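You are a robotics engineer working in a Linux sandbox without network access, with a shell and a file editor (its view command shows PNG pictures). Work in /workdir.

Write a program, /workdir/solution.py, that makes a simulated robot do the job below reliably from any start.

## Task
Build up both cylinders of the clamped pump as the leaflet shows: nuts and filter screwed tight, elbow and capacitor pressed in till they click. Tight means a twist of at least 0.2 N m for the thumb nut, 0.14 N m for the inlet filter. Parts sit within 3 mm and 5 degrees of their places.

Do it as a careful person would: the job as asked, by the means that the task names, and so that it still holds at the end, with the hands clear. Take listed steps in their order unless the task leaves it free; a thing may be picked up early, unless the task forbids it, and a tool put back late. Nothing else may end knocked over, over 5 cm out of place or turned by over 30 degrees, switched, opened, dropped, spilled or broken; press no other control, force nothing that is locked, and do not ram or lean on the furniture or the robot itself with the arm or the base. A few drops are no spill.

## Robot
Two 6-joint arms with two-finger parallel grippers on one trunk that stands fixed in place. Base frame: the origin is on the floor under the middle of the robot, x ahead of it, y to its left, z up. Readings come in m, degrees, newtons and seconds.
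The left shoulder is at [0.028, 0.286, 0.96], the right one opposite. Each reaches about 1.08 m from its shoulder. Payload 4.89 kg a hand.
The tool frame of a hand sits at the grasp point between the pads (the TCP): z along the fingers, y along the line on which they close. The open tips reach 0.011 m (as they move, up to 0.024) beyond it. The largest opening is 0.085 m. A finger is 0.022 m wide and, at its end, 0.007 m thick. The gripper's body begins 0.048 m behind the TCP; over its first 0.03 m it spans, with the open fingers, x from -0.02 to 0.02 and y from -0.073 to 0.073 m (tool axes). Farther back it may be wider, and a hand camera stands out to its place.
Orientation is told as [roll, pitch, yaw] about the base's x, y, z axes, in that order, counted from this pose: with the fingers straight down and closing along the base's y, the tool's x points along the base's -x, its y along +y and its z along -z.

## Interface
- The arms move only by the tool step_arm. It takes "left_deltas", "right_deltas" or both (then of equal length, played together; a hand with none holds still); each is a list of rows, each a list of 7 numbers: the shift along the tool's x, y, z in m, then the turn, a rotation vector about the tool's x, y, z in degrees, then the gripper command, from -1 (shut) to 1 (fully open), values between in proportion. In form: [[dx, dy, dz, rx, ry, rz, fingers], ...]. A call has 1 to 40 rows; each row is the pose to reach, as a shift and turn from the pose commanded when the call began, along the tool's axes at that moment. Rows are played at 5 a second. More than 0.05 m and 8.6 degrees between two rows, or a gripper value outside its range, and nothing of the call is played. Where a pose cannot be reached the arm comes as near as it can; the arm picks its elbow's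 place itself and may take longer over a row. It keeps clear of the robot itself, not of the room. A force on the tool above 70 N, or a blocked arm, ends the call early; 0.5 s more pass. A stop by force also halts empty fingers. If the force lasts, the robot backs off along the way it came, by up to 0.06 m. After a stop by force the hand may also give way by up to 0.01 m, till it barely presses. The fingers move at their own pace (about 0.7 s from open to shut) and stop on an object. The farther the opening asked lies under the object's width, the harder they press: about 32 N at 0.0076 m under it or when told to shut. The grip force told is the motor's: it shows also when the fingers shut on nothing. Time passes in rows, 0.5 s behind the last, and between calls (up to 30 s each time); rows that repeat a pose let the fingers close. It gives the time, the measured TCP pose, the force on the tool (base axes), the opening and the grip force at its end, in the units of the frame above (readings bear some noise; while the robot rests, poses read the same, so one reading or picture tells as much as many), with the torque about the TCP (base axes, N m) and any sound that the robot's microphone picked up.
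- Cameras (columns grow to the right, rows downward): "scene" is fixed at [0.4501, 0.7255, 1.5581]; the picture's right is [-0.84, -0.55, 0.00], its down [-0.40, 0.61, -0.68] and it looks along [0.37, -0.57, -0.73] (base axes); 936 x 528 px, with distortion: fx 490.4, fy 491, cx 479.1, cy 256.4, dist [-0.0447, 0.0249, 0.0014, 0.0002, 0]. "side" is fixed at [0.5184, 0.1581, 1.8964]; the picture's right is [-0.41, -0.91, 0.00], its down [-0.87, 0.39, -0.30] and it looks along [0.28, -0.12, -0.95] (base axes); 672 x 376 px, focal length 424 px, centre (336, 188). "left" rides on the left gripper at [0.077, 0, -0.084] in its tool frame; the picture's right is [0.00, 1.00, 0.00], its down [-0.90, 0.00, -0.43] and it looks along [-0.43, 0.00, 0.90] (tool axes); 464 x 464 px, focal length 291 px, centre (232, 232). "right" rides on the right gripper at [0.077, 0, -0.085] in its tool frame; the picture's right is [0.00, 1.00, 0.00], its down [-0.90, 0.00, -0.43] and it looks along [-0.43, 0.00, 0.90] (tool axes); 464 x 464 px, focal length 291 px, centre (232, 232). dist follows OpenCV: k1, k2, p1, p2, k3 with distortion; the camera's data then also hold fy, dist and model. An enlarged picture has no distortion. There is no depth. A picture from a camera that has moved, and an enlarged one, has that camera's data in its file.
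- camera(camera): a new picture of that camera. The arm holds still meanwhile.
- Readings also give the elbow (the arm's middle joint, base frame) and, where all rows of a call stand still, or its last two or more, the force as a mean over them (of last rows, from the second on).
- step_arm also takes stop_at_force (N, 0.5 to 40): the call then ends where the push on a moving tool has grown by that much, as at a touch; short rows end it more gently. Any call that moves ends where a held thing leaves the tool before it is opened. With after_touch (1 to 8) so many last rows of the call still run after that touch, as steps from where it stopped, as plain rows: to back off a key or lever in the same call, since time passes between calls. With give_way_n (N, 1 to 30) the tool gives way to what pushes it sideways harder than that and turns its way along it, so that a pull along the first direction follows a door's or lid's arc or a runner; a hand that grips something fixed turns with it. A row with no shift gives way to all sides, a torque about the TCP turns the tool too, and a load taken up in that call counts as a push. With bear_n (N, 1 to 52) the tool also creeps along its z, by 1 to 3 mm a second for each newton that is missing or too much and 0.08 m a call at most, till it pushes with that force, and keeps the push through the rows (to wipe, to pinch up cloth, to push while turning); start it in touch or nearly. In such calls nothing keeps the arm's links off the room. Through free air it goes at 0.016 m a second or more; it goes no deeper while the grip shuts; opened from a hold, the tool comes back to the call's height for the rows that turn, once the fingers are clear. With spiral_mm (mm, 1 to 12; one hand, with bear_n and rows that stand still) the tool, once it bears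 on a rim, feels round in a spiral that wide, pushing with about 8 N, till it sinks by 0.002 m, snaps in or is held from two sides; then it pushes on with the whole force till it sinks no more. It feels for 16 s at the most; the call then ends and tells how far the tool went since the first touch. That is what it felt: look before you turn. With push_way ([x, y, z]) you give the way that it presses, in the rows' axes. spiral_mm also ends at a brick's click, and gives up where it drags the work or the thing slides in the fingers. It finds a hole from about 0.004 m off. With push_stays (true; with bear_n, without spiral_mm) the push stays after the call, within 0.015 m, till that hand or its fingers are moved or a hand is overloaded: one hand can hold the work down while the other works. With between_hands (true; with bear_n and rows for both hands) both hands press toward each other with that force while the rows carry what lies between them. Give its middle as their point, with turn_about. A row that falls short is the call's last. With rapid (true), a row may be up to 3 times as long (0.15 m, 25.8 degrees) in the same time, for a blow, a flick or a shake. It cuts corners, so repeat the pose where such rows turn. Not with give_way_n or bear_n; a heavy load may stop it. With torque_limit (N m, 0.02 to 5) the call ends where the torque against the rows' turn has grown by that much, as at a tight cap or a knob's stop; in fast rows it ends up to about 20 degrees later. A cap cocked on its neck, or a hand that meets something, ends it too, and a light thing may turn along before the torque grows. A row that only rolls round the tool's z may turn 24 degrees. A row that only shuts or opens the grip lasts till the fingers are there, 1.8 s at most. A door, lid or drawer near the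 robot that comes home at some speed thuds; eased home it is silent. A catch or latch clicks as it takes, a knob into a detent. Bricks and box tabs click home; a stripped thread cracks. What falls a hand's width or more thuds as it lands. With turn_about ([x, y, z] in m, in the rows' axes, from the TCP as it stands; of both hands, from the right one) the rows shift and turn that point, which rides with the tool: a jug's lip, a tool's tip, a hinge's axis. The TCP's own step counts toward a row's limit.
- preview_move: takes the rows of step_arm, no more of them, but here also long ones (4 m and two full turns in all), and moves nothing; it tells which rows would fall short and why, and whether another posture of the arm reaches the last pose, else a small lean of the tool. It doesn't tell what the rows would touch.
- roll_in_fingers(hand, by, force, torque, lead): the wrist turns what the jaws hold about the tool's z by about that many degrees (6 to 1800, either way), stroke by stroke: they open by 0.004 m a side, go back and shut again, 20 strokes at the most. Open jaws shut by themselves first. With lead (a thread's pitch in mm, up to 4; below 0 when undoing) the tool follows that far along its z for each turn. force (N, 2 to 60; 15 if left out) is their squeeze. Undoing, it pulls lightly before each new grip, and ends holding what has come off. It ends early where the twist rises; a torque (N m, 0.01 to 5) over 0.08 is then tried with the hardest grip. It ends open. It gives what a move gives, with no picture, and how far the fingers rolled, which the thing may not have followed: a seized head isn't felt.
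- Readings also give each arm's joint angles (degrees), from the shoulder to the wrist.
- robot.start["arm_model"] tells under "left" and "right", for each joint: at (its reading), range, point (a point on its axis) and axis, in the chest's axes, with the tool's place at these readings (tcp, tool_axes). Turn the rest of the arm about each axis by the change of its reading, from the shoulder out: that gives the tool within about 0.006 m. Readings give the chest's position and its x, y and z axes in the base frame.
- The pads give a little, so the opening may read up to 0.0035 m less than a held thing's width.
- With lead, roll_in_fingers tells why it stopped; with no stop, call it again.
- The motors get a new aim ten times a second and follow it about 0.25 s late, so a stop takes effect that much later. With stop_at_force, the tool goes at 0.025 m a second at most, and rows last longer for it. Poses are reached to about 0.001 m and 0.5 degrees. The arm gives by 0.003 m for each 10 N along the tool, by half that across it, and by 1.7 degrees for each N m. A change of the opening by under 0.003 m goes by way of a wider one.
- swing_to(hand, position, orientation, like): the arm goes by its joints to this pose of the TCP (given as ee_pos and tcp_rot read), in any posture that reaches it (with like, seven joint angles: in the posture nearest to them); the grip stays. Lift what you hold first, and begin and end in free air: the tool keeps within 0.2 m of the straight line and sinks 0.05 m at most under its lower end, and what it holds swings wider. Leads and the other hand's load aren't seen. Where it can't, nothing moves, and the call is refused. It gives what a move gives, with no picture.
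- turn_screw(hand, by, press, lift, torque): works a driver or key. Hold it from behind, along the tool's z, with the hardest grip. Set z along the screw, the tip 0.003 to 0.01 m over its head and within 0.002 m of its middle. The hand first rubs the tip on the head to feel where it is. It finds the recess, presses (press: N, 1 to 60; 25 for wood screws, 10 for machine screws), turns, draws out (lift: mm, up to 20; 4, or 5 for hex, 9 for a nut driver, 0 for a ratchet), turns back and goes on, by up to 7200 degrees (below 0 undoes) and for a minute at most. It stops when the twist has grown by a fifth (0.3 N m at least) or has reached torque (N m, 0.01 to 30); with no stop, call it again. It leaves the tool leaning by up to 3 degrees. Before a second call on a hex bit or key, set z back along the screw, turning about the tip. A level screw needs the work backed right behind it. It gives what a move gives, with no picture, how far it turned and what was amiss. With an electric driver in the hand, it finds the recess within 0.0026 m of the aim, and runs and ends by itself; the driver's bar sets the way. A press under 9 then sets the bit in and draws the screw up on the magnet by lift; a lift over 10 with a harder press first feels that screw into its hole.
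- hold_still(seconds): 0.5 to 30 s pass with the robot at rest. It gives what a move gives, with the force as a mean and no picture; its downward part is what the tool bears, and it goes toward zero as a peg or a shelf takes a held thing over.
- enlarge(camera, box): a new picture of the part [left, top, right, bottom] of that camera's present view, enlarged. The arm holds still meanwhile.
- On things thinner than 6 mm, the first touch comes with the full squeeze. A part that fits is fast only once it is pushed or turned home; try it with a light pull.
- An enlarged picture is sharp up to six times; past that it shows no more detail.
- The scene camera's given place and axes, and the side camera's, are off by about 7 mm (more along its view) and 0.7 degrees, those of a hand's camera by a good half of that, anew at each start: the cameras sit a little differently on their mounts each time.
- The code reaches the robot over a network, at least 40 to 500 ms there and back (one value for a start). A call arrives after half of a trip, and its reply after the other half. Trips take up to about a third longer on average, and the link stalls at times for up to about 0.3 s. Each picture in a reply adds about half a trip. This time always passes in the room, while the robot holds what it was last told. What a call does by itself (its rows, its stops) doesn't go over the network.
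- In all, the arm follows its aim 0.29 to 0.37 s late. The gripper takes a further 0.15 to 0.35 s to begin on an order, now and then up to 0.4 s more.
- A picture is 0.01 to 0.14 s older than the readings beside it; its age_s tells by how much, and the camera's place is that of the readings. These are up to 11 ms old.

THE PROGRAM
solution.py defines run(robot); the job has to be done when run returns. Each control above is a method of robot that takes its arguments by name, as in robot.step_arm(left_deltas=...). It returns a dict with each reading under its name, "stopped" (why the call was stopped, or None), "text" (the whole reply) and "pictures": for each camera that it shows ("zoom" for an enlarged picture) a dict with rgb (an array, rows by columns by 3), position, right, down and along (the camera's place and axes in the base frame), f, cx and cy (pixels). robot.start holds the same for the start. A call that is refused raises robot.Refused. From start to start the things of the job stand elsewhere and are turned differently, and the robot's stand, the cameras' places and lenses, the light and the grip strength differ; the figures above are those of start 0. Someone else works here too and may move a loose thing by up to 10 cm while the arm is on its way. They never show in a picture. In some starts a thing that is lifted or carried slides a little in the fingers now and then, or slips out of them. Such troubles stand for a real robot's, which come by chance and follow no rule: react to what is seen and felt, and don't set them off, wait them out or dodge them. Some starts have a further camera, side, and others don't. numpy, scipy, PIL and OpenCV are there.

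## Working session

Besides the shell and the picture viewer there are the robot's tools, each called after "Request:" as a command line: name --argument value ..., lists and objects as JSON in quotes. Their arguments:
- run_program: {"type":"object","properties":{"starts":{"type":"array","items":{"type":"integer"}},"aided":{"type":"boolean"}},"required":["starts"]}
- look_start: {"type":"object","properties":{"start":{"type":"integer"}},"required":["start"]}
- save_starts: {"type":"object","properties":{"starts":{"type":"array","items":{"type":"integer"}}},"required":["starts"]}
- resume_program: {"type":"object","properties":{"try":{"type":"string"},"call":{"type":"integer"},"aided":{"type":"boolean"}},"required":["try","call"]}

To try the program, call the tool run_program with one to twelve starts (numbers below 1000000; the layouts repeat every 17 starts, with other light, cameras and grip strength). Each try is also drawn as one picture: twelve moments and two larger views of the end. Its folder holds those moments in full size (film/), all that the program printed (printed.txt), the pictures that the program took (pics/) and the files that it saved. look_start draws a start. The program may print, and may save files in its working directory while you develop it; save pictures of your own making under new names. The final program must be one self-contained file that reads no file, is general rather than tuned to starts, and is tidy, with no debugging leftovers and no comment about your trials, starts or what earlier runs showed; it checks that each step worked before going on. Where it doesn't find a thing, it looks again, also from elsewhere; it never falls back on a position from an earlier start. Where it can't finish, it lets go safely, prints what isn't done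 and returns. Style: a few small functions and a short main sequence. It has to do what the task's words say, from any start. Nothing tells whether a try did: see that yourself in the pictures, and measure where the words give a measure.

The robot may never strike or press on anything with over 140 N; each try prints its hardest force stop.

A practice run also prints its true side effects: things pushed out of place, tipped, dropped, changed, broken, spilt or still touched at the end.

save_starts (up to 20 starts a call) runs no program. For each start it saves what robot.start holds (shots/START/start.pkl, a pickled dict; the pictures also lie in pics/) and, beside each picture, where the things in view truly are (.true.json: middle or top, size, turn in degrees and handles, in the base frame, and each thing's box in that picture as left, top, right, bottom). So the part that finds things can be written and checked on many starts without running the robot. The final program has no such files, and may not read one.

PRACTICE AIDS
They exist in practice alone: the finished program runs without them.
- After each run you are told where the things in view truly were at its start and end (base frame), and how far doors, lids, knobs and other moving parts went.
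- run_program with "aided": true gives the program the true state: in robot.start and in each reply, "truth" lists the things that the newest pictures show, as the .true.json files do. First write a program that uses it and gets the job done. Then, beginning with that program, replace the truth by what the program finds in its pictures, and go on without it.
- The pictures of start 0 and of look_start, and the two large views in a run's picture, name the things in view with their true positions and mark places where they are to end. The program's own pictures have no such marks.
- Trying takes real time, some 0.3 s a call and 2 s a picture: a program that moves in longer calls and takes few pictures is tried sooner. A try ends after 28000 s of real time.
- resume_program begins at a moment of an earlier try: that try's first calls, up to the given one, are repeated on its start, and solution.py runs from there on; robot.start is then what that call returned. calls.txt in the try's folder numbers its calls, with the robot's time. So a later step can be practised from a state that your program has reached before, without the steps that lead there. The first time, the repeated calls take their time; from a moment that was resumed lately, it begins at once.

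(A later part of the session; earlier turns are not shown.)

```bash
cd /workdir && cat build.sh && wc -l src/*.py && cat src/a_head.py src/b_shapes.py
```

```text
#!/bin/bash
# usage: build.sh [run step [until]]
cd /workdir
R=None; [ -n "$1" ] && [ "$1" != - ] && R="'$(ls /workdir/runs/$1/state_$(printf %02d $2)_*.pkl)'"
( cat src/[a-w]_*.py src/z_dev.py; echo "RESUME, UNTIL = $R, ${3:-None}"; cat src/x_run.py ) > solution.py
python -c "import ast;ast.parse(open('solution.py').read())" && wc -l solution.py && echo $R
   78 src/a_head.py
  231 src/b_shapes.py
  148 src/c_vision.py
  179 src/d_arm.py
  221 src/e_bench.py
  161 src/f_survey.py
  206 src/g_plan.py
  175 src/h_hands.py
   17 src/x_run.py
   52 src/z_dev.py
 1468 total
"""Builds up both cylinders of the clamped pump, in the order of the leaflet.

Poses are 4x4 matrices and lengths are metres, but the drawings of the parts are in mm.
A part's frame has its origin under its middle, z up, and x along the line on which it is gripped.
The pump's frame lies on the bench under its middle, with x to its back and y to its left.
"""
import re
from dataclasses import dataclass, replace
from functools import cache
from itertools import product

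import cv2
import numpy as np
from scipy import fft, ndimage
from scipy.optimize import least_squares
from scipy.spatial import ConvexHull, cKDTree
from scipy.spatial.distance import cdist
from scipy.spatial.transform import Rotation

MM = 0.001
UP = np.array([0.0, 0.0, 1.0])
DOWN = np.diag([-1.0, 1.0, -1.0, 1.0])       # the tool with its fingers straight down


# ---------------------------------------------------------------- poses

def pose(place=(0, 0, 0), turn=(0, 0, 0)):
    """A pose from a place and a rotation vector in degrees."""
    matrix = np.eye(4)
    matrix[:3, :3] = Rotation.from_rotvec(turn, degrees=True).as_matrix()
    matrix[:3, 3] = place
    return matrix


def spun(yaw):
    return pose(turn=(0, 0, yaw))


def raised(frame, height):
    return pose(UP * height) @ frame


def turned(frame, yaw):
    """The pose, turned about the vertical through its origin."""
    return pose(frame[:3, 3]) @ spun(yaw) @ pose(-frame[:3, 3]) @ frame


def between(a, b):
    """The shift and the rotation vector (degrees) that lead from pose a to b, in a's axes."""
    step = np.linalg.solve(a, b)
    return np.r_[step[:3, 3], Rotation.from_matrix(step[:3, :3]).as_rotvec(degrees=True)]


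def carry(frame, points):
    return np.asarray(points) @ frame[:3, :3].T + frame[:3, 3]


def unit(vectors):
    return vectors / (np.linalg.norm(vectors, axis=-1, keepdims=True) + 1e-12)


def yaw_of(frame):
    return np.degrees(np.arctan2(frame[1, 0], frame[0, 0]))


def tilt_of(frame):
    return np.degrees(np.arccos(np.clip(frame[2, 2], -1, 1)))


def wrapped(angle):
    return (angle + 180) % 360 - 180


def apart(a, b):
    """The level distance of two poses."""
    return np.linalg.norm(a[:2, 3] - b[:2, 3])


# ---------------------------------------------------------------- what the things look like

# A tint weighs red, green and blue so that the inside of an edge comes out higher than the outside.
LIGHT, DARK = (0.33, 0.34, 0.33), (-0.33, -0.34, -0.33)
RED, BLUE, BRASS = (1, -1, 0), (-1, 0, 1), (0.7, 0.3, -1)
NOT_GREEN = (0.75, -1.5, 0.75)
ANY = None      # any change of colour counts


@dataclass
class Edge:
    """A visible edge: points with outward normals. With a wall under it, it shows the wall's foot
    on the near side; the wall of a hole (below 0) shows its foot on the far side."""
    points: np.ndarray
    normals: np.ndarray
    tint: tuple
    wall: float = 0.0

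    def seen_from(self, eye):
        """Its points as they show from there, and the directions across them and the line of sight."""
        sight = self.points - eye
        wall_shows = self.wall * np.sum(sight * self.normals, axis=1) < 0
        across = unit(np.cross(np.cross(UP, self.normals), sight))
        across *= np.sign(np.sum(across * self.normals, axis=1, keepdims=True))
        return self.points - np.outer(wall_shows, abs(self.wall) * UP), across


@dataclass
class Silhouette:
    """The silhouette of a body made of convex pieces, each given by its corners."""
    pieces: list
    tint: tuple

    def seen_from(self, eye):
        ahead = unit(self.pieces[0].mean(axis=0) - eye)
        right = unit(np.cross(ahead, (0.36, 0.48, 0.8)))
        axes = np.c_[right, np.cross(ahead, right)]

        def flat(points):
            return (points - eye) @ axes / ((points - eye) @ ahead)[:, None]

        hulls, found = [ConvexHull(flat(piece)) for piece in self.pieces], []
        count = (40 + 16 * len(hulls)) / sum(hull.area for hull in hulls)
        for piece, hull in zip(self.pieces, hulls):
            order = np.r_[hull.vertices, hull.vertices[0]]
            run = np.r_[0, np.cumsum(np.linalg.norm(np.diff(hull.points[order], axis=0), axis=1))]
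            marks = np.arange(0.5 / count, run[-1], 1 / count)
            points = np.stack([np.interp(marks, run, axis) for axis in piece[order].T], axis=1)
            across = unit(np.cross(np.diff(piece[order], axis=0)[np.searchsorted(run, marks) - 1], points - eye))
            outside = np.ones(len(points), bool)
            for other in hulls:
                if other is not hull:
                    outside &= (flat(points + MM * across) @ other.equations[:, :2].T + other.equations[:, 2]).max(axis=1) > 0
            found.append((points[outside], across[outside]))
        return tuple(map(np.vstack, zip(*found)))


def ring(radius, z, tint, at=((0, 0),), **more):
    angles = np.linspace(0, 2 * np.pi, int(np.clip(4 * radius, 16, 64)), endpoint=False)
    normals = np.c_[np.cos(angles), np.sin(angles), 0 * angles]
    points = np.vstack([normals * radius + (x, y, z) for x, y in at])
    return Edge(points * MM, np.tile(normals, (len(at), 1)), tint, **more)


def oblong(width, length, corner, z, tint, **more):
    """The outline of a rectangle with round corners."""
    core = np.array([width / 2 - corner, length / 2 - corner, 0])
    points, normals = [], []
    for quarter in range(4):
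        arc = np.radians(90 * quarter + np.array([0, 22.5, 45, 67.5, 90]))
        arc = np.c_[np.cos(arc), np.sin(arc), 0 * arc]
        start = core * np.sign(arc[2])
        end = core * np.sign(np.cross(UP, arc[2]))
        count = int(np.ceil(64 * np.linalg.norm(end - start) / (2 * width + 2 * length)))
        side = [start + (end - start) * (k + 0.5) / count + corner * arc[4] for k in range(count)]
        bend = arc[1:4] if corner > 2 else arc[:0]
        points += list(start + corner * bend) + side
        normals += list(bend) + [arc[4]] * count
    return Edge((np.array(points) + z * UP) * MM, np.array(normals), tint, **more)


def drum(radius, low, high, at=(0, 0)):
    return np.vstack([ring(radius, z, ANY, at=(at,)).points for z in (low, high)])


def tube(radius, start, end, z):
    """A drum that lies along y."""
    return drum(radius, start, end, at=(0, z))[:, (0, 2, 1)]


def slab(width, length, corner, low, high):
    return np.vstack([oblong(width, length, corner, z, ANY).points for z in (low, high)])


def stud_holes(z):
    return ring(3.35, z, DARK, at=((0, 34), (0, -34)))


def pipe_pieces():
    hoops = [carry(pose(np.array([0, 37.5, 20.25]) * MM, (-bend, 0, 0)), tube(5.75, 0, 0, 14)) for bend in (0, 30, 60, 90)]
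    leg = [drum(*sizes, at=(0, 51.5)) for sizes in ((5.75, 14, 20.25), (7.3, 10, 14), (5, 0, 10))]
    end = [np.vstack(pair) for pair in zip(hoops, hoops[1:])] + leg
    return [tube(5.75, -37.5, 37.5, 34.25)] + end + [piece * (1, -1, 1) for piece in end]


@dataclass
class Grip:
    """Where fingers close on a part: its width there, and how high over its foot the tips stay (mm).
    `turn` takes the line of closing from the part's x to another way."""
    width: float
    tips: float
    y: float = 0.0
    turn: tuple = (0, 0, 0)
    cost: float = 0.0


@dataclass
class Kind:
    count: int
    size: tuple             # mm
    turns: int              # the turn after which it looks the same, 0 if it is round
    body: list              # its convex pieces
    grips: list
    top: list               # the edges that show from above,
    side: list = ()         # from the side,
    below: list = ()        # and besides those from below
    lies: list = ()         # the turns from upright in which it may come to rest
    perch: float = 0.0      # how high over the bench it waits, in mm


UPRIGHT, OVER = (0, 0, 0), (180, 0, 0)
SIDE, OTHER_SIDE, EDGE, OTHER_EDGE = (90, 0, 0), (-90, 0, 0), (0, 90, 0), (0, -90, 0)
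CAN = np.vstack([drum(15, 1, 53.5), drum(13.5, 0, 55)])
SLEEVE = [drum(25, 0, 34)]
PLATE = [slab(56, 86, 14, 0, 10), slab(5, 10, 1, 10, 19)]
KEEPER = [slab(14, 32, 4.5, 0, 6)]
HEAD = [slab(56, 86, 14, 0, 22), drum(9.5, 22, 26, at=(-14, 0))]
NUT = [drum(12.4, 3.3, 11.7), drum(7, 0, 3)]
ELBOW = [slab(16, 16, 2.1, 9, 30), drum(4.4, 0, 9), tube(7, 19.8, 21.8, 21)]
FILTER = [np.vstack([drum(16, 20, 44), drum(12, 18, 47)]), drum(7, 9, 18), drum(4.5, 0, 9)]
PIPE = pipe_pieces()
COLLAR = Silhouette(ELBOW[2:], BLUE)
PISTON_EDGES = [ring(3.8, 0, DARK), ring(21, -1, BRASS, wall=4 * MM), ring(18.6, -0.5, BLUE)]


def head_kind(boss):
    return Kind(1, (56, 86, 26), 360, HEAD, [Grip(56, 5)],
                top=[oblong(56, 86, 14, 22, NOT_GREEN, wall=22 * MM), ring(9.5, 26, boss, at=((-14, 0),), wall=4 * MM),
                     ring(5.4, 22, DARK, at=((14, 0),)), stud_holes(22)],
                side=[Silhouette(HEAD, ANY)], below=[stud_holes(0)], lies=[OVER, SIDE, OTHER_SIDE])


KINDS = {
    "capacitor": Kind(
        1, (30, 30, 62), 0, [CAN], [Grip(30, 26), Grip(30, 38, cost=0.7)],
        top=[ring(13, 54.6, DARK), ring(15, 53.5, LIGHT)],
        side=[Silhouette([CAN], ANY), Silhouette([drum(15, 31, 47)], BLUE)], lies=[SIDE]),
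    "sleeve": Kind(
        2, (50, 50, 34), 0, SLEEVE, [Grip(50, 8), Grip(50, 19, cost=0.7)],
        top=[ring(24.8, 33.7, (1.1, -1.2, 1.1)), ring(22, 33, DARK)], side=[Silhouette(SLEEVE, ANY)], lies=[SIDE]),
    "plate": Kind(
        2, (56, 86, 10), 180, PLATE, [Grip(56, 2.5)],
        top=[oblong(55.6, 85.6, 14, 10, LIGHT), stud_holes(10),
             ring(3.6, 10.4, DARK, at=((12.5, 0), (-12.5, 0), (0, 13.5), (0, -13.5)))],
        side=[Silhouette(PLATE, ANY)], below=[stud_holes(0)], lies=[OVER, SIDE]),
    "reed": Kind(
        2, (14, 40, 1), 180, [slab(14, 40, 6.9, 0, 1)], [Grip(14, -3.5)],
        top=[oblong(14, 40, 6.9, 1, BLUE, wall=MM), oblong(6, 11, 0.5, 1, BRASS, wall=-MM)], perch=21),
    "keeper": Kind(
        2, (14, 32, 7), 180, KEEPER, [Grip(14, 1), Grip(32, 1, turn=(0, 0, 90), cost=3)],
        top=[oblong(13.6, 31, 4.5, 5.5, BRASS), oblong(6.2, 11.2, 0.5, 6.5, BLUE)],
        side=[Silhouette(KEEPER, BRASS)], lies=[EDGE], perch=21),
    "gasket": Kind(
        2, (56, 86, 2), 180, [slab(56, 86, 14, 0, 2)], [Grip(56, -3)],
        top=[oblong(56, 86, 14, 2, RED, wall=2 * MM), oblong(38, 48, 5, 2, (-1, 1, 0), wall=-2 * MM)], perch=21),
    "inlet head": head_kind(BLUE),
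    "outlet head": head_kind(RED),
    "nut": Kind(
        4, (25, 25, 12), 0, NUT, [Grip(25, 3.5)],
        top=[ring(12.2, 11.8, BRASS), ring(3.3, 12, DARK)],
        side=[Silhouette(NUT, BRASS)], below=[ring(3.3, 0, DARK)], lies=[OVER, SIDE]),
    "elbow": Kind(
        1, (16, 45, 30), 360, ELBOW,
        [Grip(16, 13), Grip(16, 19, cost=0.5), Grip(30, 10.5, y=7, turn=(0, 0, 90), cost=1)],
        top=[oblong(15.2, 15.2, 1, 30, BRASS), COLLAR],
        side=[Silhouette(ELBOW[:2], BRASS), COLLAR], lies=[EDGE, OTHER_EDGE, SIDE, OVER]),
    "filter": Kind(
        1, (32, 32, 47), 0, FILTER, [Grip(32, 23)],
        top=[ring(11, 47.3, BRASS), ring(16, 44, DARK, wall=24 * MM)],
        side=[Silhouette(FILTER[:1], DARK), Silhouette(FILTER[1:], BRASS)], lies=[SIDE, OVER]),
    "pipe": Kind(
        1, (12, 118, 40), 180, PIPE, [Grip(11.5, 28.25, turn=(0, roll, 0)) for roll in range(-90, 91, 10)],
        top=[Silhouette(PIPE, RED)], lies=[(0, 94, 0)]),
}


@dataclass
class Seat:
    """Where a part belongs on the pump (mm and degrees), how high over that it first meets
    something on its way down, and how it is made fast."""
    name: str
    x: float
    y: float
    z: float
    yaw: float
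    entry: float
    click: bool = False
    twist: float = 0.0

    @property
    def frame(self):
        return pose(np.array([self.x, self.y, self.z]) * MM) @ spun(self.yaw)


LEFT, RIGHT = 65.5, -65.5
LEAFLET = [
    Seat("capacitor", -68, 0, 55, 0, 18, click=True),
    *(Seat("sleeve", 0, y, 122, 0, 29) for y in (LEFT, RIGHT)),
    *(Seat("plate", 0, y, 156, 90, 41) for y in (LEFT, RIGHT)),
    *(Seat("reed", 0, y, 166, 90, 9) for y in (LEFT, RIGHT)),
    *(Seat("keeper", 0, y, 167, 90, 8) for y in (LEFT, RIGHT)),
    *(Seat("gasket", 0, y, 166, 90, 31) for y in (LEFT, RIGHT)),
    Seat("inlet head", 0, LEFT, 168, -90, 29),
    Seat("outlet head", 0, RIGHT, 168, 90, 29),
    *(Seat("nut", x, y, 190, 0, 7, twist=0.2) for y in (LEFT, RIGHT) for x in (34, -34)),
    Seat("elbow", 0, RIGHT - 14, 185, 180, 9, click=True),
    Seat("filter", 0, LEFT + 14, 185, 0, 9, twist=0.14),
    Seat("pipe", 0, 0, 181, 0, 9),
]
```

```bash
cd /workdir && cat src/c_vision.py src/d_arm.py
```

```text
# ---------------------------------------------------------------- seeing

class View:
    """A picture with its camera's pose (axes: right, down, along)."""

    def __init__(self, picture, camera):
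        self.camera, self.focal = camera, picture["f"]
        self.middle = np.array([picture["cx"], picture["cy"]]) - 0.5
        self.rgb = picture["rgb"]
        self.smooth = cv2.GaussianBlur(self.rgb.astype(np.float32), (0, 0), 0.6)

    def pixels(self, points):
        local = carry(np.linalg.inv(self.camera), points)
        return self.middle + self.focal * local[..., :2] / np.maximum(local[..., 2:], 1e-6)

    def shows(self, points):
        pixels = self.pixels(points)
        return np.all((pixels > 2) & (pixels < np.array(self.rgb.shape[1::-1]) - 3), axis=-1)

    def grain(self, point):
        """The size of a pixel at this point."""
        return (point - self.camera[:3, 3]) @ self.camera[:3, 2] / self.focal

    def colours(self, points, blur=0.0):
        image = cv2.GaussianBlur(self.smooth, (0, 0), blur) if blur else self.smooth
        return cv2.remap(image, self.pixels(points).astype(np.float32), None, cv2.INTER_LINEAR,
                         borderMode=cv2.BORDER_REPLICATE)

    def cast(self, points, z):
        """Where the rays through these points meet the height z."""
        eye = self.camera[:3, 3]
        return eye + (points - eye) * (z - eye[2]) / (points[..., 2:] - eye[2])


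def camera_of(picture):
    frame = pose(picture["position"])
    frame[:3, :3] = Rotation.from_matrix(np.c_[picture["right"], picture["down"], picture["along"]]).as_matrix()
    return frame


def outline(view, edge, frame):
    points, across = edge.seen_from(np.linalg.solve(frame, view.camera)[:3, 3])
    return carry(frame, points), across @ frame[:3, :3].T


def edges_of(name, frame, view):
    """The edges that a part shows in a view."""
    kind, facing = KINDS[name], unit(np.linalg.solve(frame, view.camera)[:3, 3])[2]
    if facing > 0.45 or not kind.side:
        return kind.top
    return [*kind.side, *kind.below] if facing < -0.6 else kind.side


def find_edge(view, edge, frame, reach):
    """Looks across an edge for the step in its tint. Gives the points, the directions,
    how far out the step lies, and how clear it is (0 to 1)."""
    points, across = outline(view, edge, frame)
    step = max(view.grain(frame[:3, 3]) / 2, reach / 20)
    count = int(np.ceil(reach / step)) + 3
    offsets = np.arange(-count, count + 1) * step
    colours = view.colours(points[:, None] + across[:, None] * offsets[:, None])
    colours /= colours.mean(axis=(1, 2), keepdims=True) + 20
    change = colours[:, :-4] + colours[:, 1:-3] - colours[:, 3:-1] - colours[:, 4:]
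    slope = np.sqrt(np.mean(change ** 2, axis=2)) if edge.tint is ANY else change @ np.array(edge.tint)
    offsets = offsets[2:-2]
    peak = (slope[:, 1:-1] >= slope[:, :-2]) & (slope[:, 1:-1] > slope[:, 2:])
    best = 1 + np.argmax(peak * slope[:, 1:-1] / (1 + (offsets[1:-1] / reach) ** 2), axis=1)
    rows = np.arange(len(points))
    before, at, after = (slope[rows, best + k] for k in (-1, 0, 1))
    shift = offsets[best] + step * np.clip((after - before) / (2 * (2 * at - before - after) + 1e-9), -0.5, 0.5)
    clear = np.clip((at - 0.04) / 0.1, 0, 1) * peak[rows, best - 1] * view.shows(points)
    return points, across, shift, clear


def shares(sights, frame, within):
    """For pairs of a view and an edge, the share of the edge that is seen where it belongs."""
    found = [find_edge(view, edge, frame, 2 * within) for view, edge in sights]
    return np.array([np.mean(clear * (abs(shift) < within)) for _, _, shift, clear in found])


def fit(sights, start, play, reach, axes=np.eye(4), fine=0.4 * MM):
    """Fits a thing's pose to pairs of a view and an edge. `play` tells how far it may lie from the start,
    as three lengths and three angles in these axes. Gives the pose and the share of each edge that is seen."""
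    frame, fine = start, max(fine, 1.2 * sights[0][0].grain(start[:3, 3]))
    turn = np.kron(np.eye(2), axes[:3, :3].T @ start[:3, :3]) / np.array(play)[:, None]
    stiffness = turn.T @ turn
    for span in np.r_[np.geomspace(max(reach, fine), fine, 6), fine]:
        found = [find_edge(view, edge, frame, span) for view, edge in sights]
        points, across, shift, clear = map(np.concatenate, zip(*found))
        local, normal = carry(np.linalg.inv(frame), points), across @ frame[:3, :3]
        slopes = np.c_[normal, np.radians(np.cross(local, normal))]
        change, pull = np.zeros(6), stiffness @ between(start, frame)
        for _ in range(4):
            weights = clear / (1 + ((shift - slopes @ change) / (0.3 * span)) ** 2) / span ** 2
            change = np.linalg.solve(slopes.T @ (slopes * weights[:, None]) + stiffness, slopes.T @ (weights * shift) - pull)
        frame = frame @ pose(change[:3], change[3:])
    return frame, shares(sights, frame, fine)


def grade(seen):
    return (seen.mean() + seen.min()) / 2


def slope_field(image, shade, tint):
    """The directions in which a tint falls off, as complex numbers; with any change of colour, their squares."""
    rows, columns = np.gradient(image if tint is ANY else image @ np.float32(tint)[:, None], axis=(0, 1))
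    power = 2 if tint is ANY else 1
    field = np.mean((-columns - 1j * rows) ** power, axis=2)
    strength = abs(field) ** (1 / power) / shade
    return field / (abs(field) + 1e-9) * strength / (strength + 0.05), power


def search(view, edges, frame, half, turns, most):
    """Slides a thing's edges over a level square round this pose of it, and turns them about the vertical.
    Gives the likeliest places as (score, pose), and the size of the steps."""
    shape = [outline(view, edge, frame)[0] for edge in edges]
    centre, top = frame[:3, 3], np.median(shape[0][:, 2])
    size = np.linalg.norm(np.vstack(shape)[:, :2] - centre[:2], axis=1).max()
    cell = max(size / 14, half / 125, 1 * MM)
    count = fft.next_fast_len(int(2 * half / cell))
    ticks = (np.arange(count) - count // 2) * cell
    grid = np.stack(np.meshgrid(centre[0] + ticks, centre[1] + ticks, top), axis=-1)[:, :, 0]
    image = view.colours(grid, blur=0.55 * cell / view.grain(centre))
    shade = (cv2.blur(image.mean(axis=2), (5, 5)) + 20) / np.maximum(view.shows(grid), 1e-3)
    fields, powers = zip(*(slope_field(image, shade, edge.tint) for edge in edges))
    spectra = fft.fft2(np.complex64(fields))
    poses = [turned(frame, yaw) for yaw in (np.arange(0, turns, np.degrees(1.6 * cell / size)) if turns else [0])]
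    scores = []
    for trial in poses:
        kernels = np.zeros_like(spectra)
        for kernel, edge, power in zip(kernels, edges, powers):
            points, across = outline(view, edge, trial)
            points, beyond = view.cast(points, top), view.cast(points + MM * across, top)
            cells = np.round((centre - points)[:, :2] / cell).astype(int) % count
            np.add.at(kernel, (cells[:, 1], cells[:, 0]), (unit(beyond - points) @ (1, -1j, 0)) ** power / len(points))
        scores.append(fft.ifft2((fft.fft2(kernels) * spectra).mean(axis=0)).real)
    best, turn = np.max(scores, axis=0), np.argmax(scores, axis=0)
    rows, columns = np.nonzero((best == ndimage.maximum_filter(best, 9)) & (best > 0.15))
    order = np.argsort(-best[rows, columns])[:most]
    return [(best[r, c], pose((ticks[c], ticks[r], 0)) @ poses[turn[r, c]]) for r, c in zip(rows[order], columns[order])], cell


def sightings(view, edges, frame, half, turns, most, rise=0.1 * MM):
    """The things with these edges that rest as in this pose and near it, as (grade, pose), the best first."""
    starts, cell = search(view, edges[:2], frame, half, turns, most)
    play = (0.01, 0.01, rise, 0.01, 0.01, 10)
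    fits = [fit([(view, edge) for edge in edges], start, play, 2 * cell) for _, start in starts]
    return sorted(((grade(seen), frame) for frame, seen in fits), key=lambda found: -found[0])
# ---------------------------------------------------------------- the arms

class Trouble(Exception):
    """A step did not work out."""


WRIST, WRIST_LINK, ARM_OFFSET, STRETCH = 0.242, 0.1, 0.134, 0.806
WIDEST = 0.085
SIGHT = np.array([0.0, -np.sin(np.radians(15)), np.cos(np.radians(15))])    # clear of the fingers in the picture


def tip_reach(opening):
    """How far the finger tips reach beyond the TCP."""
    return 0.024 - 0.058 + np.sqrt(0.058 ** 2 - (opening / 2 - 0.0055) ** 2)


@cache
def hand_balls(opening):
    """The fingers, and the rest of the hand, as balls in the tool's frame."""
    tip, side = tip_reach(opening) / MM, opening / 2 / MM
    fingers = [(x, way * (side + 3.5), tip - back, 4) for way in (-1, 1) for x in (-7.5, 0, 7.5) for back in range(4, 37, 8)]
    links = np.linspace((0, side + 12, tip - 47, 15), (0, side / 4 + 37, -68, 21), 3)
    body = [(0, 0, -68, 22), (0, 0, -135, 39), (0, 0, -165, 42), (0, 0, -195, 42), (80, 0, -94, 21), (50, 0, -108, 12)]
    body += [(26 * np.cos(angle), 26 * np.sin(angle), -108, 13) for angle in np.radians(range(0, 360, 30))]
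    body += [(-49, y, z, 7) for y in (-12, 0, 12) for z in (-84, -97, -110)]
    return np.array(fingers) * MM, np.vstack([links, links * (1, -1, 1, 1), body]) * MM


def lean_and_spin(tool):
    """Splits a tool's orientation into its lean from straight down and its turn about the vertical."""
    axis = np.cross(-UP, tool[:3, 2])
    lean = unit(axis) * np.degrees(np.arctan2(np.linalg.norm(axis), -tool[2, 2]))
    return lean, yaw_of(pose(turn=-lean) @ tool @ DOWN)


class Arm:
    def __init__(self, robot, name):
        self.robot, self.name = robot, name
        self.side = 1 if name == "left" else -1
        self.base = np.add(robot.start["chest position"], robot.start["arm_model"][name]["point"][0])
        self.sounds = []
        self.read(robot.start)
        self.aim = self.now
        self.opening = WIDEST
        picture = robot.start["pictures"][name]
        self.mount = np.linalg.solve(self.now, camera_of(picture))
        self.focal, self.size = picture["f"], picture["rgb"].shape[0]

    def read(self, reply):
        self.reply = reply
        self.sounds += re.findall(r"\w+", " ".join(re.findall(r"heard: (.*)", reply["text"])))
        self.now = pose(reply[self.name + "_ee_pos"])
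        self.now[:3, :3] = Rotation.from_euler("xyz", reply[self.name + "_tcp_rot"], degrees=True).as_matrix()
        self.now = self.now @ DOWN
        self.gap = reply[self.name + "_finger_gap"]
        self.force = np.array(reply.get(self.name + "_mean force", reply[self.name + "_wrist_force"]))

    def joints(self, tool):
        """For a tool pose: the arm's pan, its sideways axis, and the two middles of its wrist."""
        wrist = tool[:3, 3] - WRIST * tool[:3, 2]
        x, y, _ = wrist - self.base
        pan = np.arctan2(y, x) + self.side * np.arcsin(min(1.0, ARM_OFFSET / np.hypot(x, y)))
        sideways = np.array([-np.sin(pan), np.cos(pan), 0.0])
        return np.degrees(pan), sideways, wrist, wrist - WRIST_LINK * unit(np.cross(tool[:3, 2], sideways))

    def overreach(self, tool):
        _, sideways, _, inner = self.joints(tool)
        return np.linalg.norm(inner + self.side * ARM_OFFSET * sideways - self.base) - STRETCH

    def roll(self, tool):
        """The angle of the last joint."""
        _, _, wrist, inner = self.joints(tool)
        link = unit(wrist - inner)
        return np.degrees(np.arctan2(-tool[:3, 1] @ link, tool[:3, 1] @ np.cross(link, tool[:3, 2])))

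    def reaches(self, tool):
        return self.overreach(tool) < 0 and abs(self.roll(tool)) < 170

    def drawn_in(self, tool):
        """The pose, drawn toward the shoulder as far as it has to be."""
        while self.overreach(tool) > 0:
            tool = pose(unit((self.base - tool[:3, 3]) * (1, 1, 0)) * 0.005) @ tool
        return tool

    def balls(self, tool, opening):
        """The fingers, and the rest of the arm, as balls: rows of a middle and a radius."""
        _, sideways, wrist, inner = self.joints(tool)
        joint = inner + self.side * ARM_OFFSET * sideways
        forearm = [joint + unit(self.base - joint) * way for way in np.arange(0.04, 0.25, 0.04)]
        links = np.vstack([np.linspace(wrist, 1.2 * inner - 0.2 * wrist, 5), np.linspace(inner, 1.15 * joint - 0.15 * inner, 6), forearm])
        fingers, body = (np.c_[carry(tool, balls[:, :3]), balls[:, 3]] for balls in hand_balls(opening))
        return fingers, np.vstack([body, np.c_[links, np.full(len(links), 0.044)]])

    def path(self, start, goal, stride):
        """Poses on the straight way, turning the way that the last joint allows."""
        ends = []
        for tool in (start, goal):
            lean, spin = lean_and_spin(tool)
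            about = self.joints(tool)[0] + self.roll(tool)
            ends.append(np.r_[tool[:3, 3], lean, about + wrapped(spin - about)])
        change = ends[1] - ends[0]
        turn = np.linalg.norm(change[3:6]) + abs(change[6])
        count = int(max(np.linalg.norm(change[:3]) / stride, turn / 8)) + 1
        return [pose(at[:3], at[3:6]) @ spun(at[6]) @ DOWN for at in np.linspace(*ends, count + 1)[1:]]

    def play(self, poses, **options):
        """Plays poses as rows. Gives why the robot stopped, or None."""
        for first in range(0, len(poses), 21):
            batch, start = poses[first:first + 21], self.aim
            fingers = 2 * self.opening / WIDEST - 1
            rows = [[*between(start, tool).tolist(), fingers] for tool in batch]
            self.read(self.robot.step_arm(**{self.name + "_deltas": rows}, **options))
            self.aim = self.commanded(start, batch[-1], options)
            if self.reply["stopped"]:
                return self.reply["stopped"]
        return None

    def commanded(self, start, goal, options):
        """The commanded pose after a call: the rows of the next one count from there."""
        way, miss = (goal - start)[:3, 3], between(goal, self.now)
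        if self.reply["stopped"] and "stop_at_force" in options:
            return pose(unit(way) * ((self.now - goal)[:3, 3] @ unit(way))) @ goal
        if self.reply["stopped"] or "bear_n" in options or np.linalg.norm(miss[:3]) > 0.005:
            return self.now
        return goal @ pose(0.25 * miss[:3], 0.5 * miss[3:]) if np.linalg.norm(way) > 0.05 else goal

    def move(self, *goals, stride=0.045, **options):
        poses = []
        for start, goal in zip((self.aim,) + goals, goals):
            poses += self.path(start, goal, stride)
        return self.play(poses, **options)

    def go(self, *goals, stride=0.045):
        """A move through free air."""
        for way in (goals, goals[-1:]):
            stopped = self.move(*way, stride=stride)
            if stopped:
                break
            if np.linalg.norm(between(goals[-1], self.now)[:3]) < 0.005:
                return
            note("not arrived", between(goals[-1], self.now))
        raise Trouble(f"the {self.name} arm did not arrive ({stopped})")

    def settle(self, goal, within):
        """A short move through free air, made again till the tool stands truly over the goal."""
        for _ in range(5):
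            if self.move(goal, stride=0.01):
                raise Trouble(f"the {self.name} arm was stopped ({self.reply['stopped']})")
            miss = (self.now - goal)[:3, 3]
            self.aim = pose(miss) @ goal
            if np.linalg.norm(miss * (1, 1, 0.5)) < within:
                break

    def grip(self, opening):
        self.opening = min(opening, WIDEST)
        return self.play([self.aim])

    def look(self, point, half):
        """An enlarged view of the place within `half` of a point."""
        camera = self.now @ self.mount
        x, y, depth = carry(np.linalg.inv(camera), point)
        reach = float(np.clip(self.focal * half / depth, self.size / 12, self.size / 2 - 1))
        middle = np.clip(self.size / 2 + self.focal * np.array([x, y]) / depth, reach, self.size - reach)
        box = np.r_[middle - reach, middle + reach].tolist()
        return View(self.robot.enlarge(camera=self.name, box=box)["pictures"]["zoom"], camera)

    def sight(self, point, slant, bearing=0):
        """A line of sight to a point. At a bearing of 0 it slants away from the shoulder."""
        outward = carry(spun(bearing), unit((point - self.base) * (1, 1, 0)))
        return outward * np.sin(np.radians(slant)) - UP * np.cos(np.radians(slant))

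    def facing(self, point, sight, distance, spin):
        """The tool pose from which the camera sees a point along this line."""
        x, y, _ = point - self.base
        tool = spun(np.degrees(np.arctan2(y, x)) + spin) @ DOWN
        tool[:3, :3] = Rotation.align_vectors(sight, (tool @ self.mount)[:3, :3] @ SIGHT)[0].as_matrix() @ tool[:3, :3]
        return pose(point - distance * sight - (tool @ self.mount)[:3, 3]) @ tool
```

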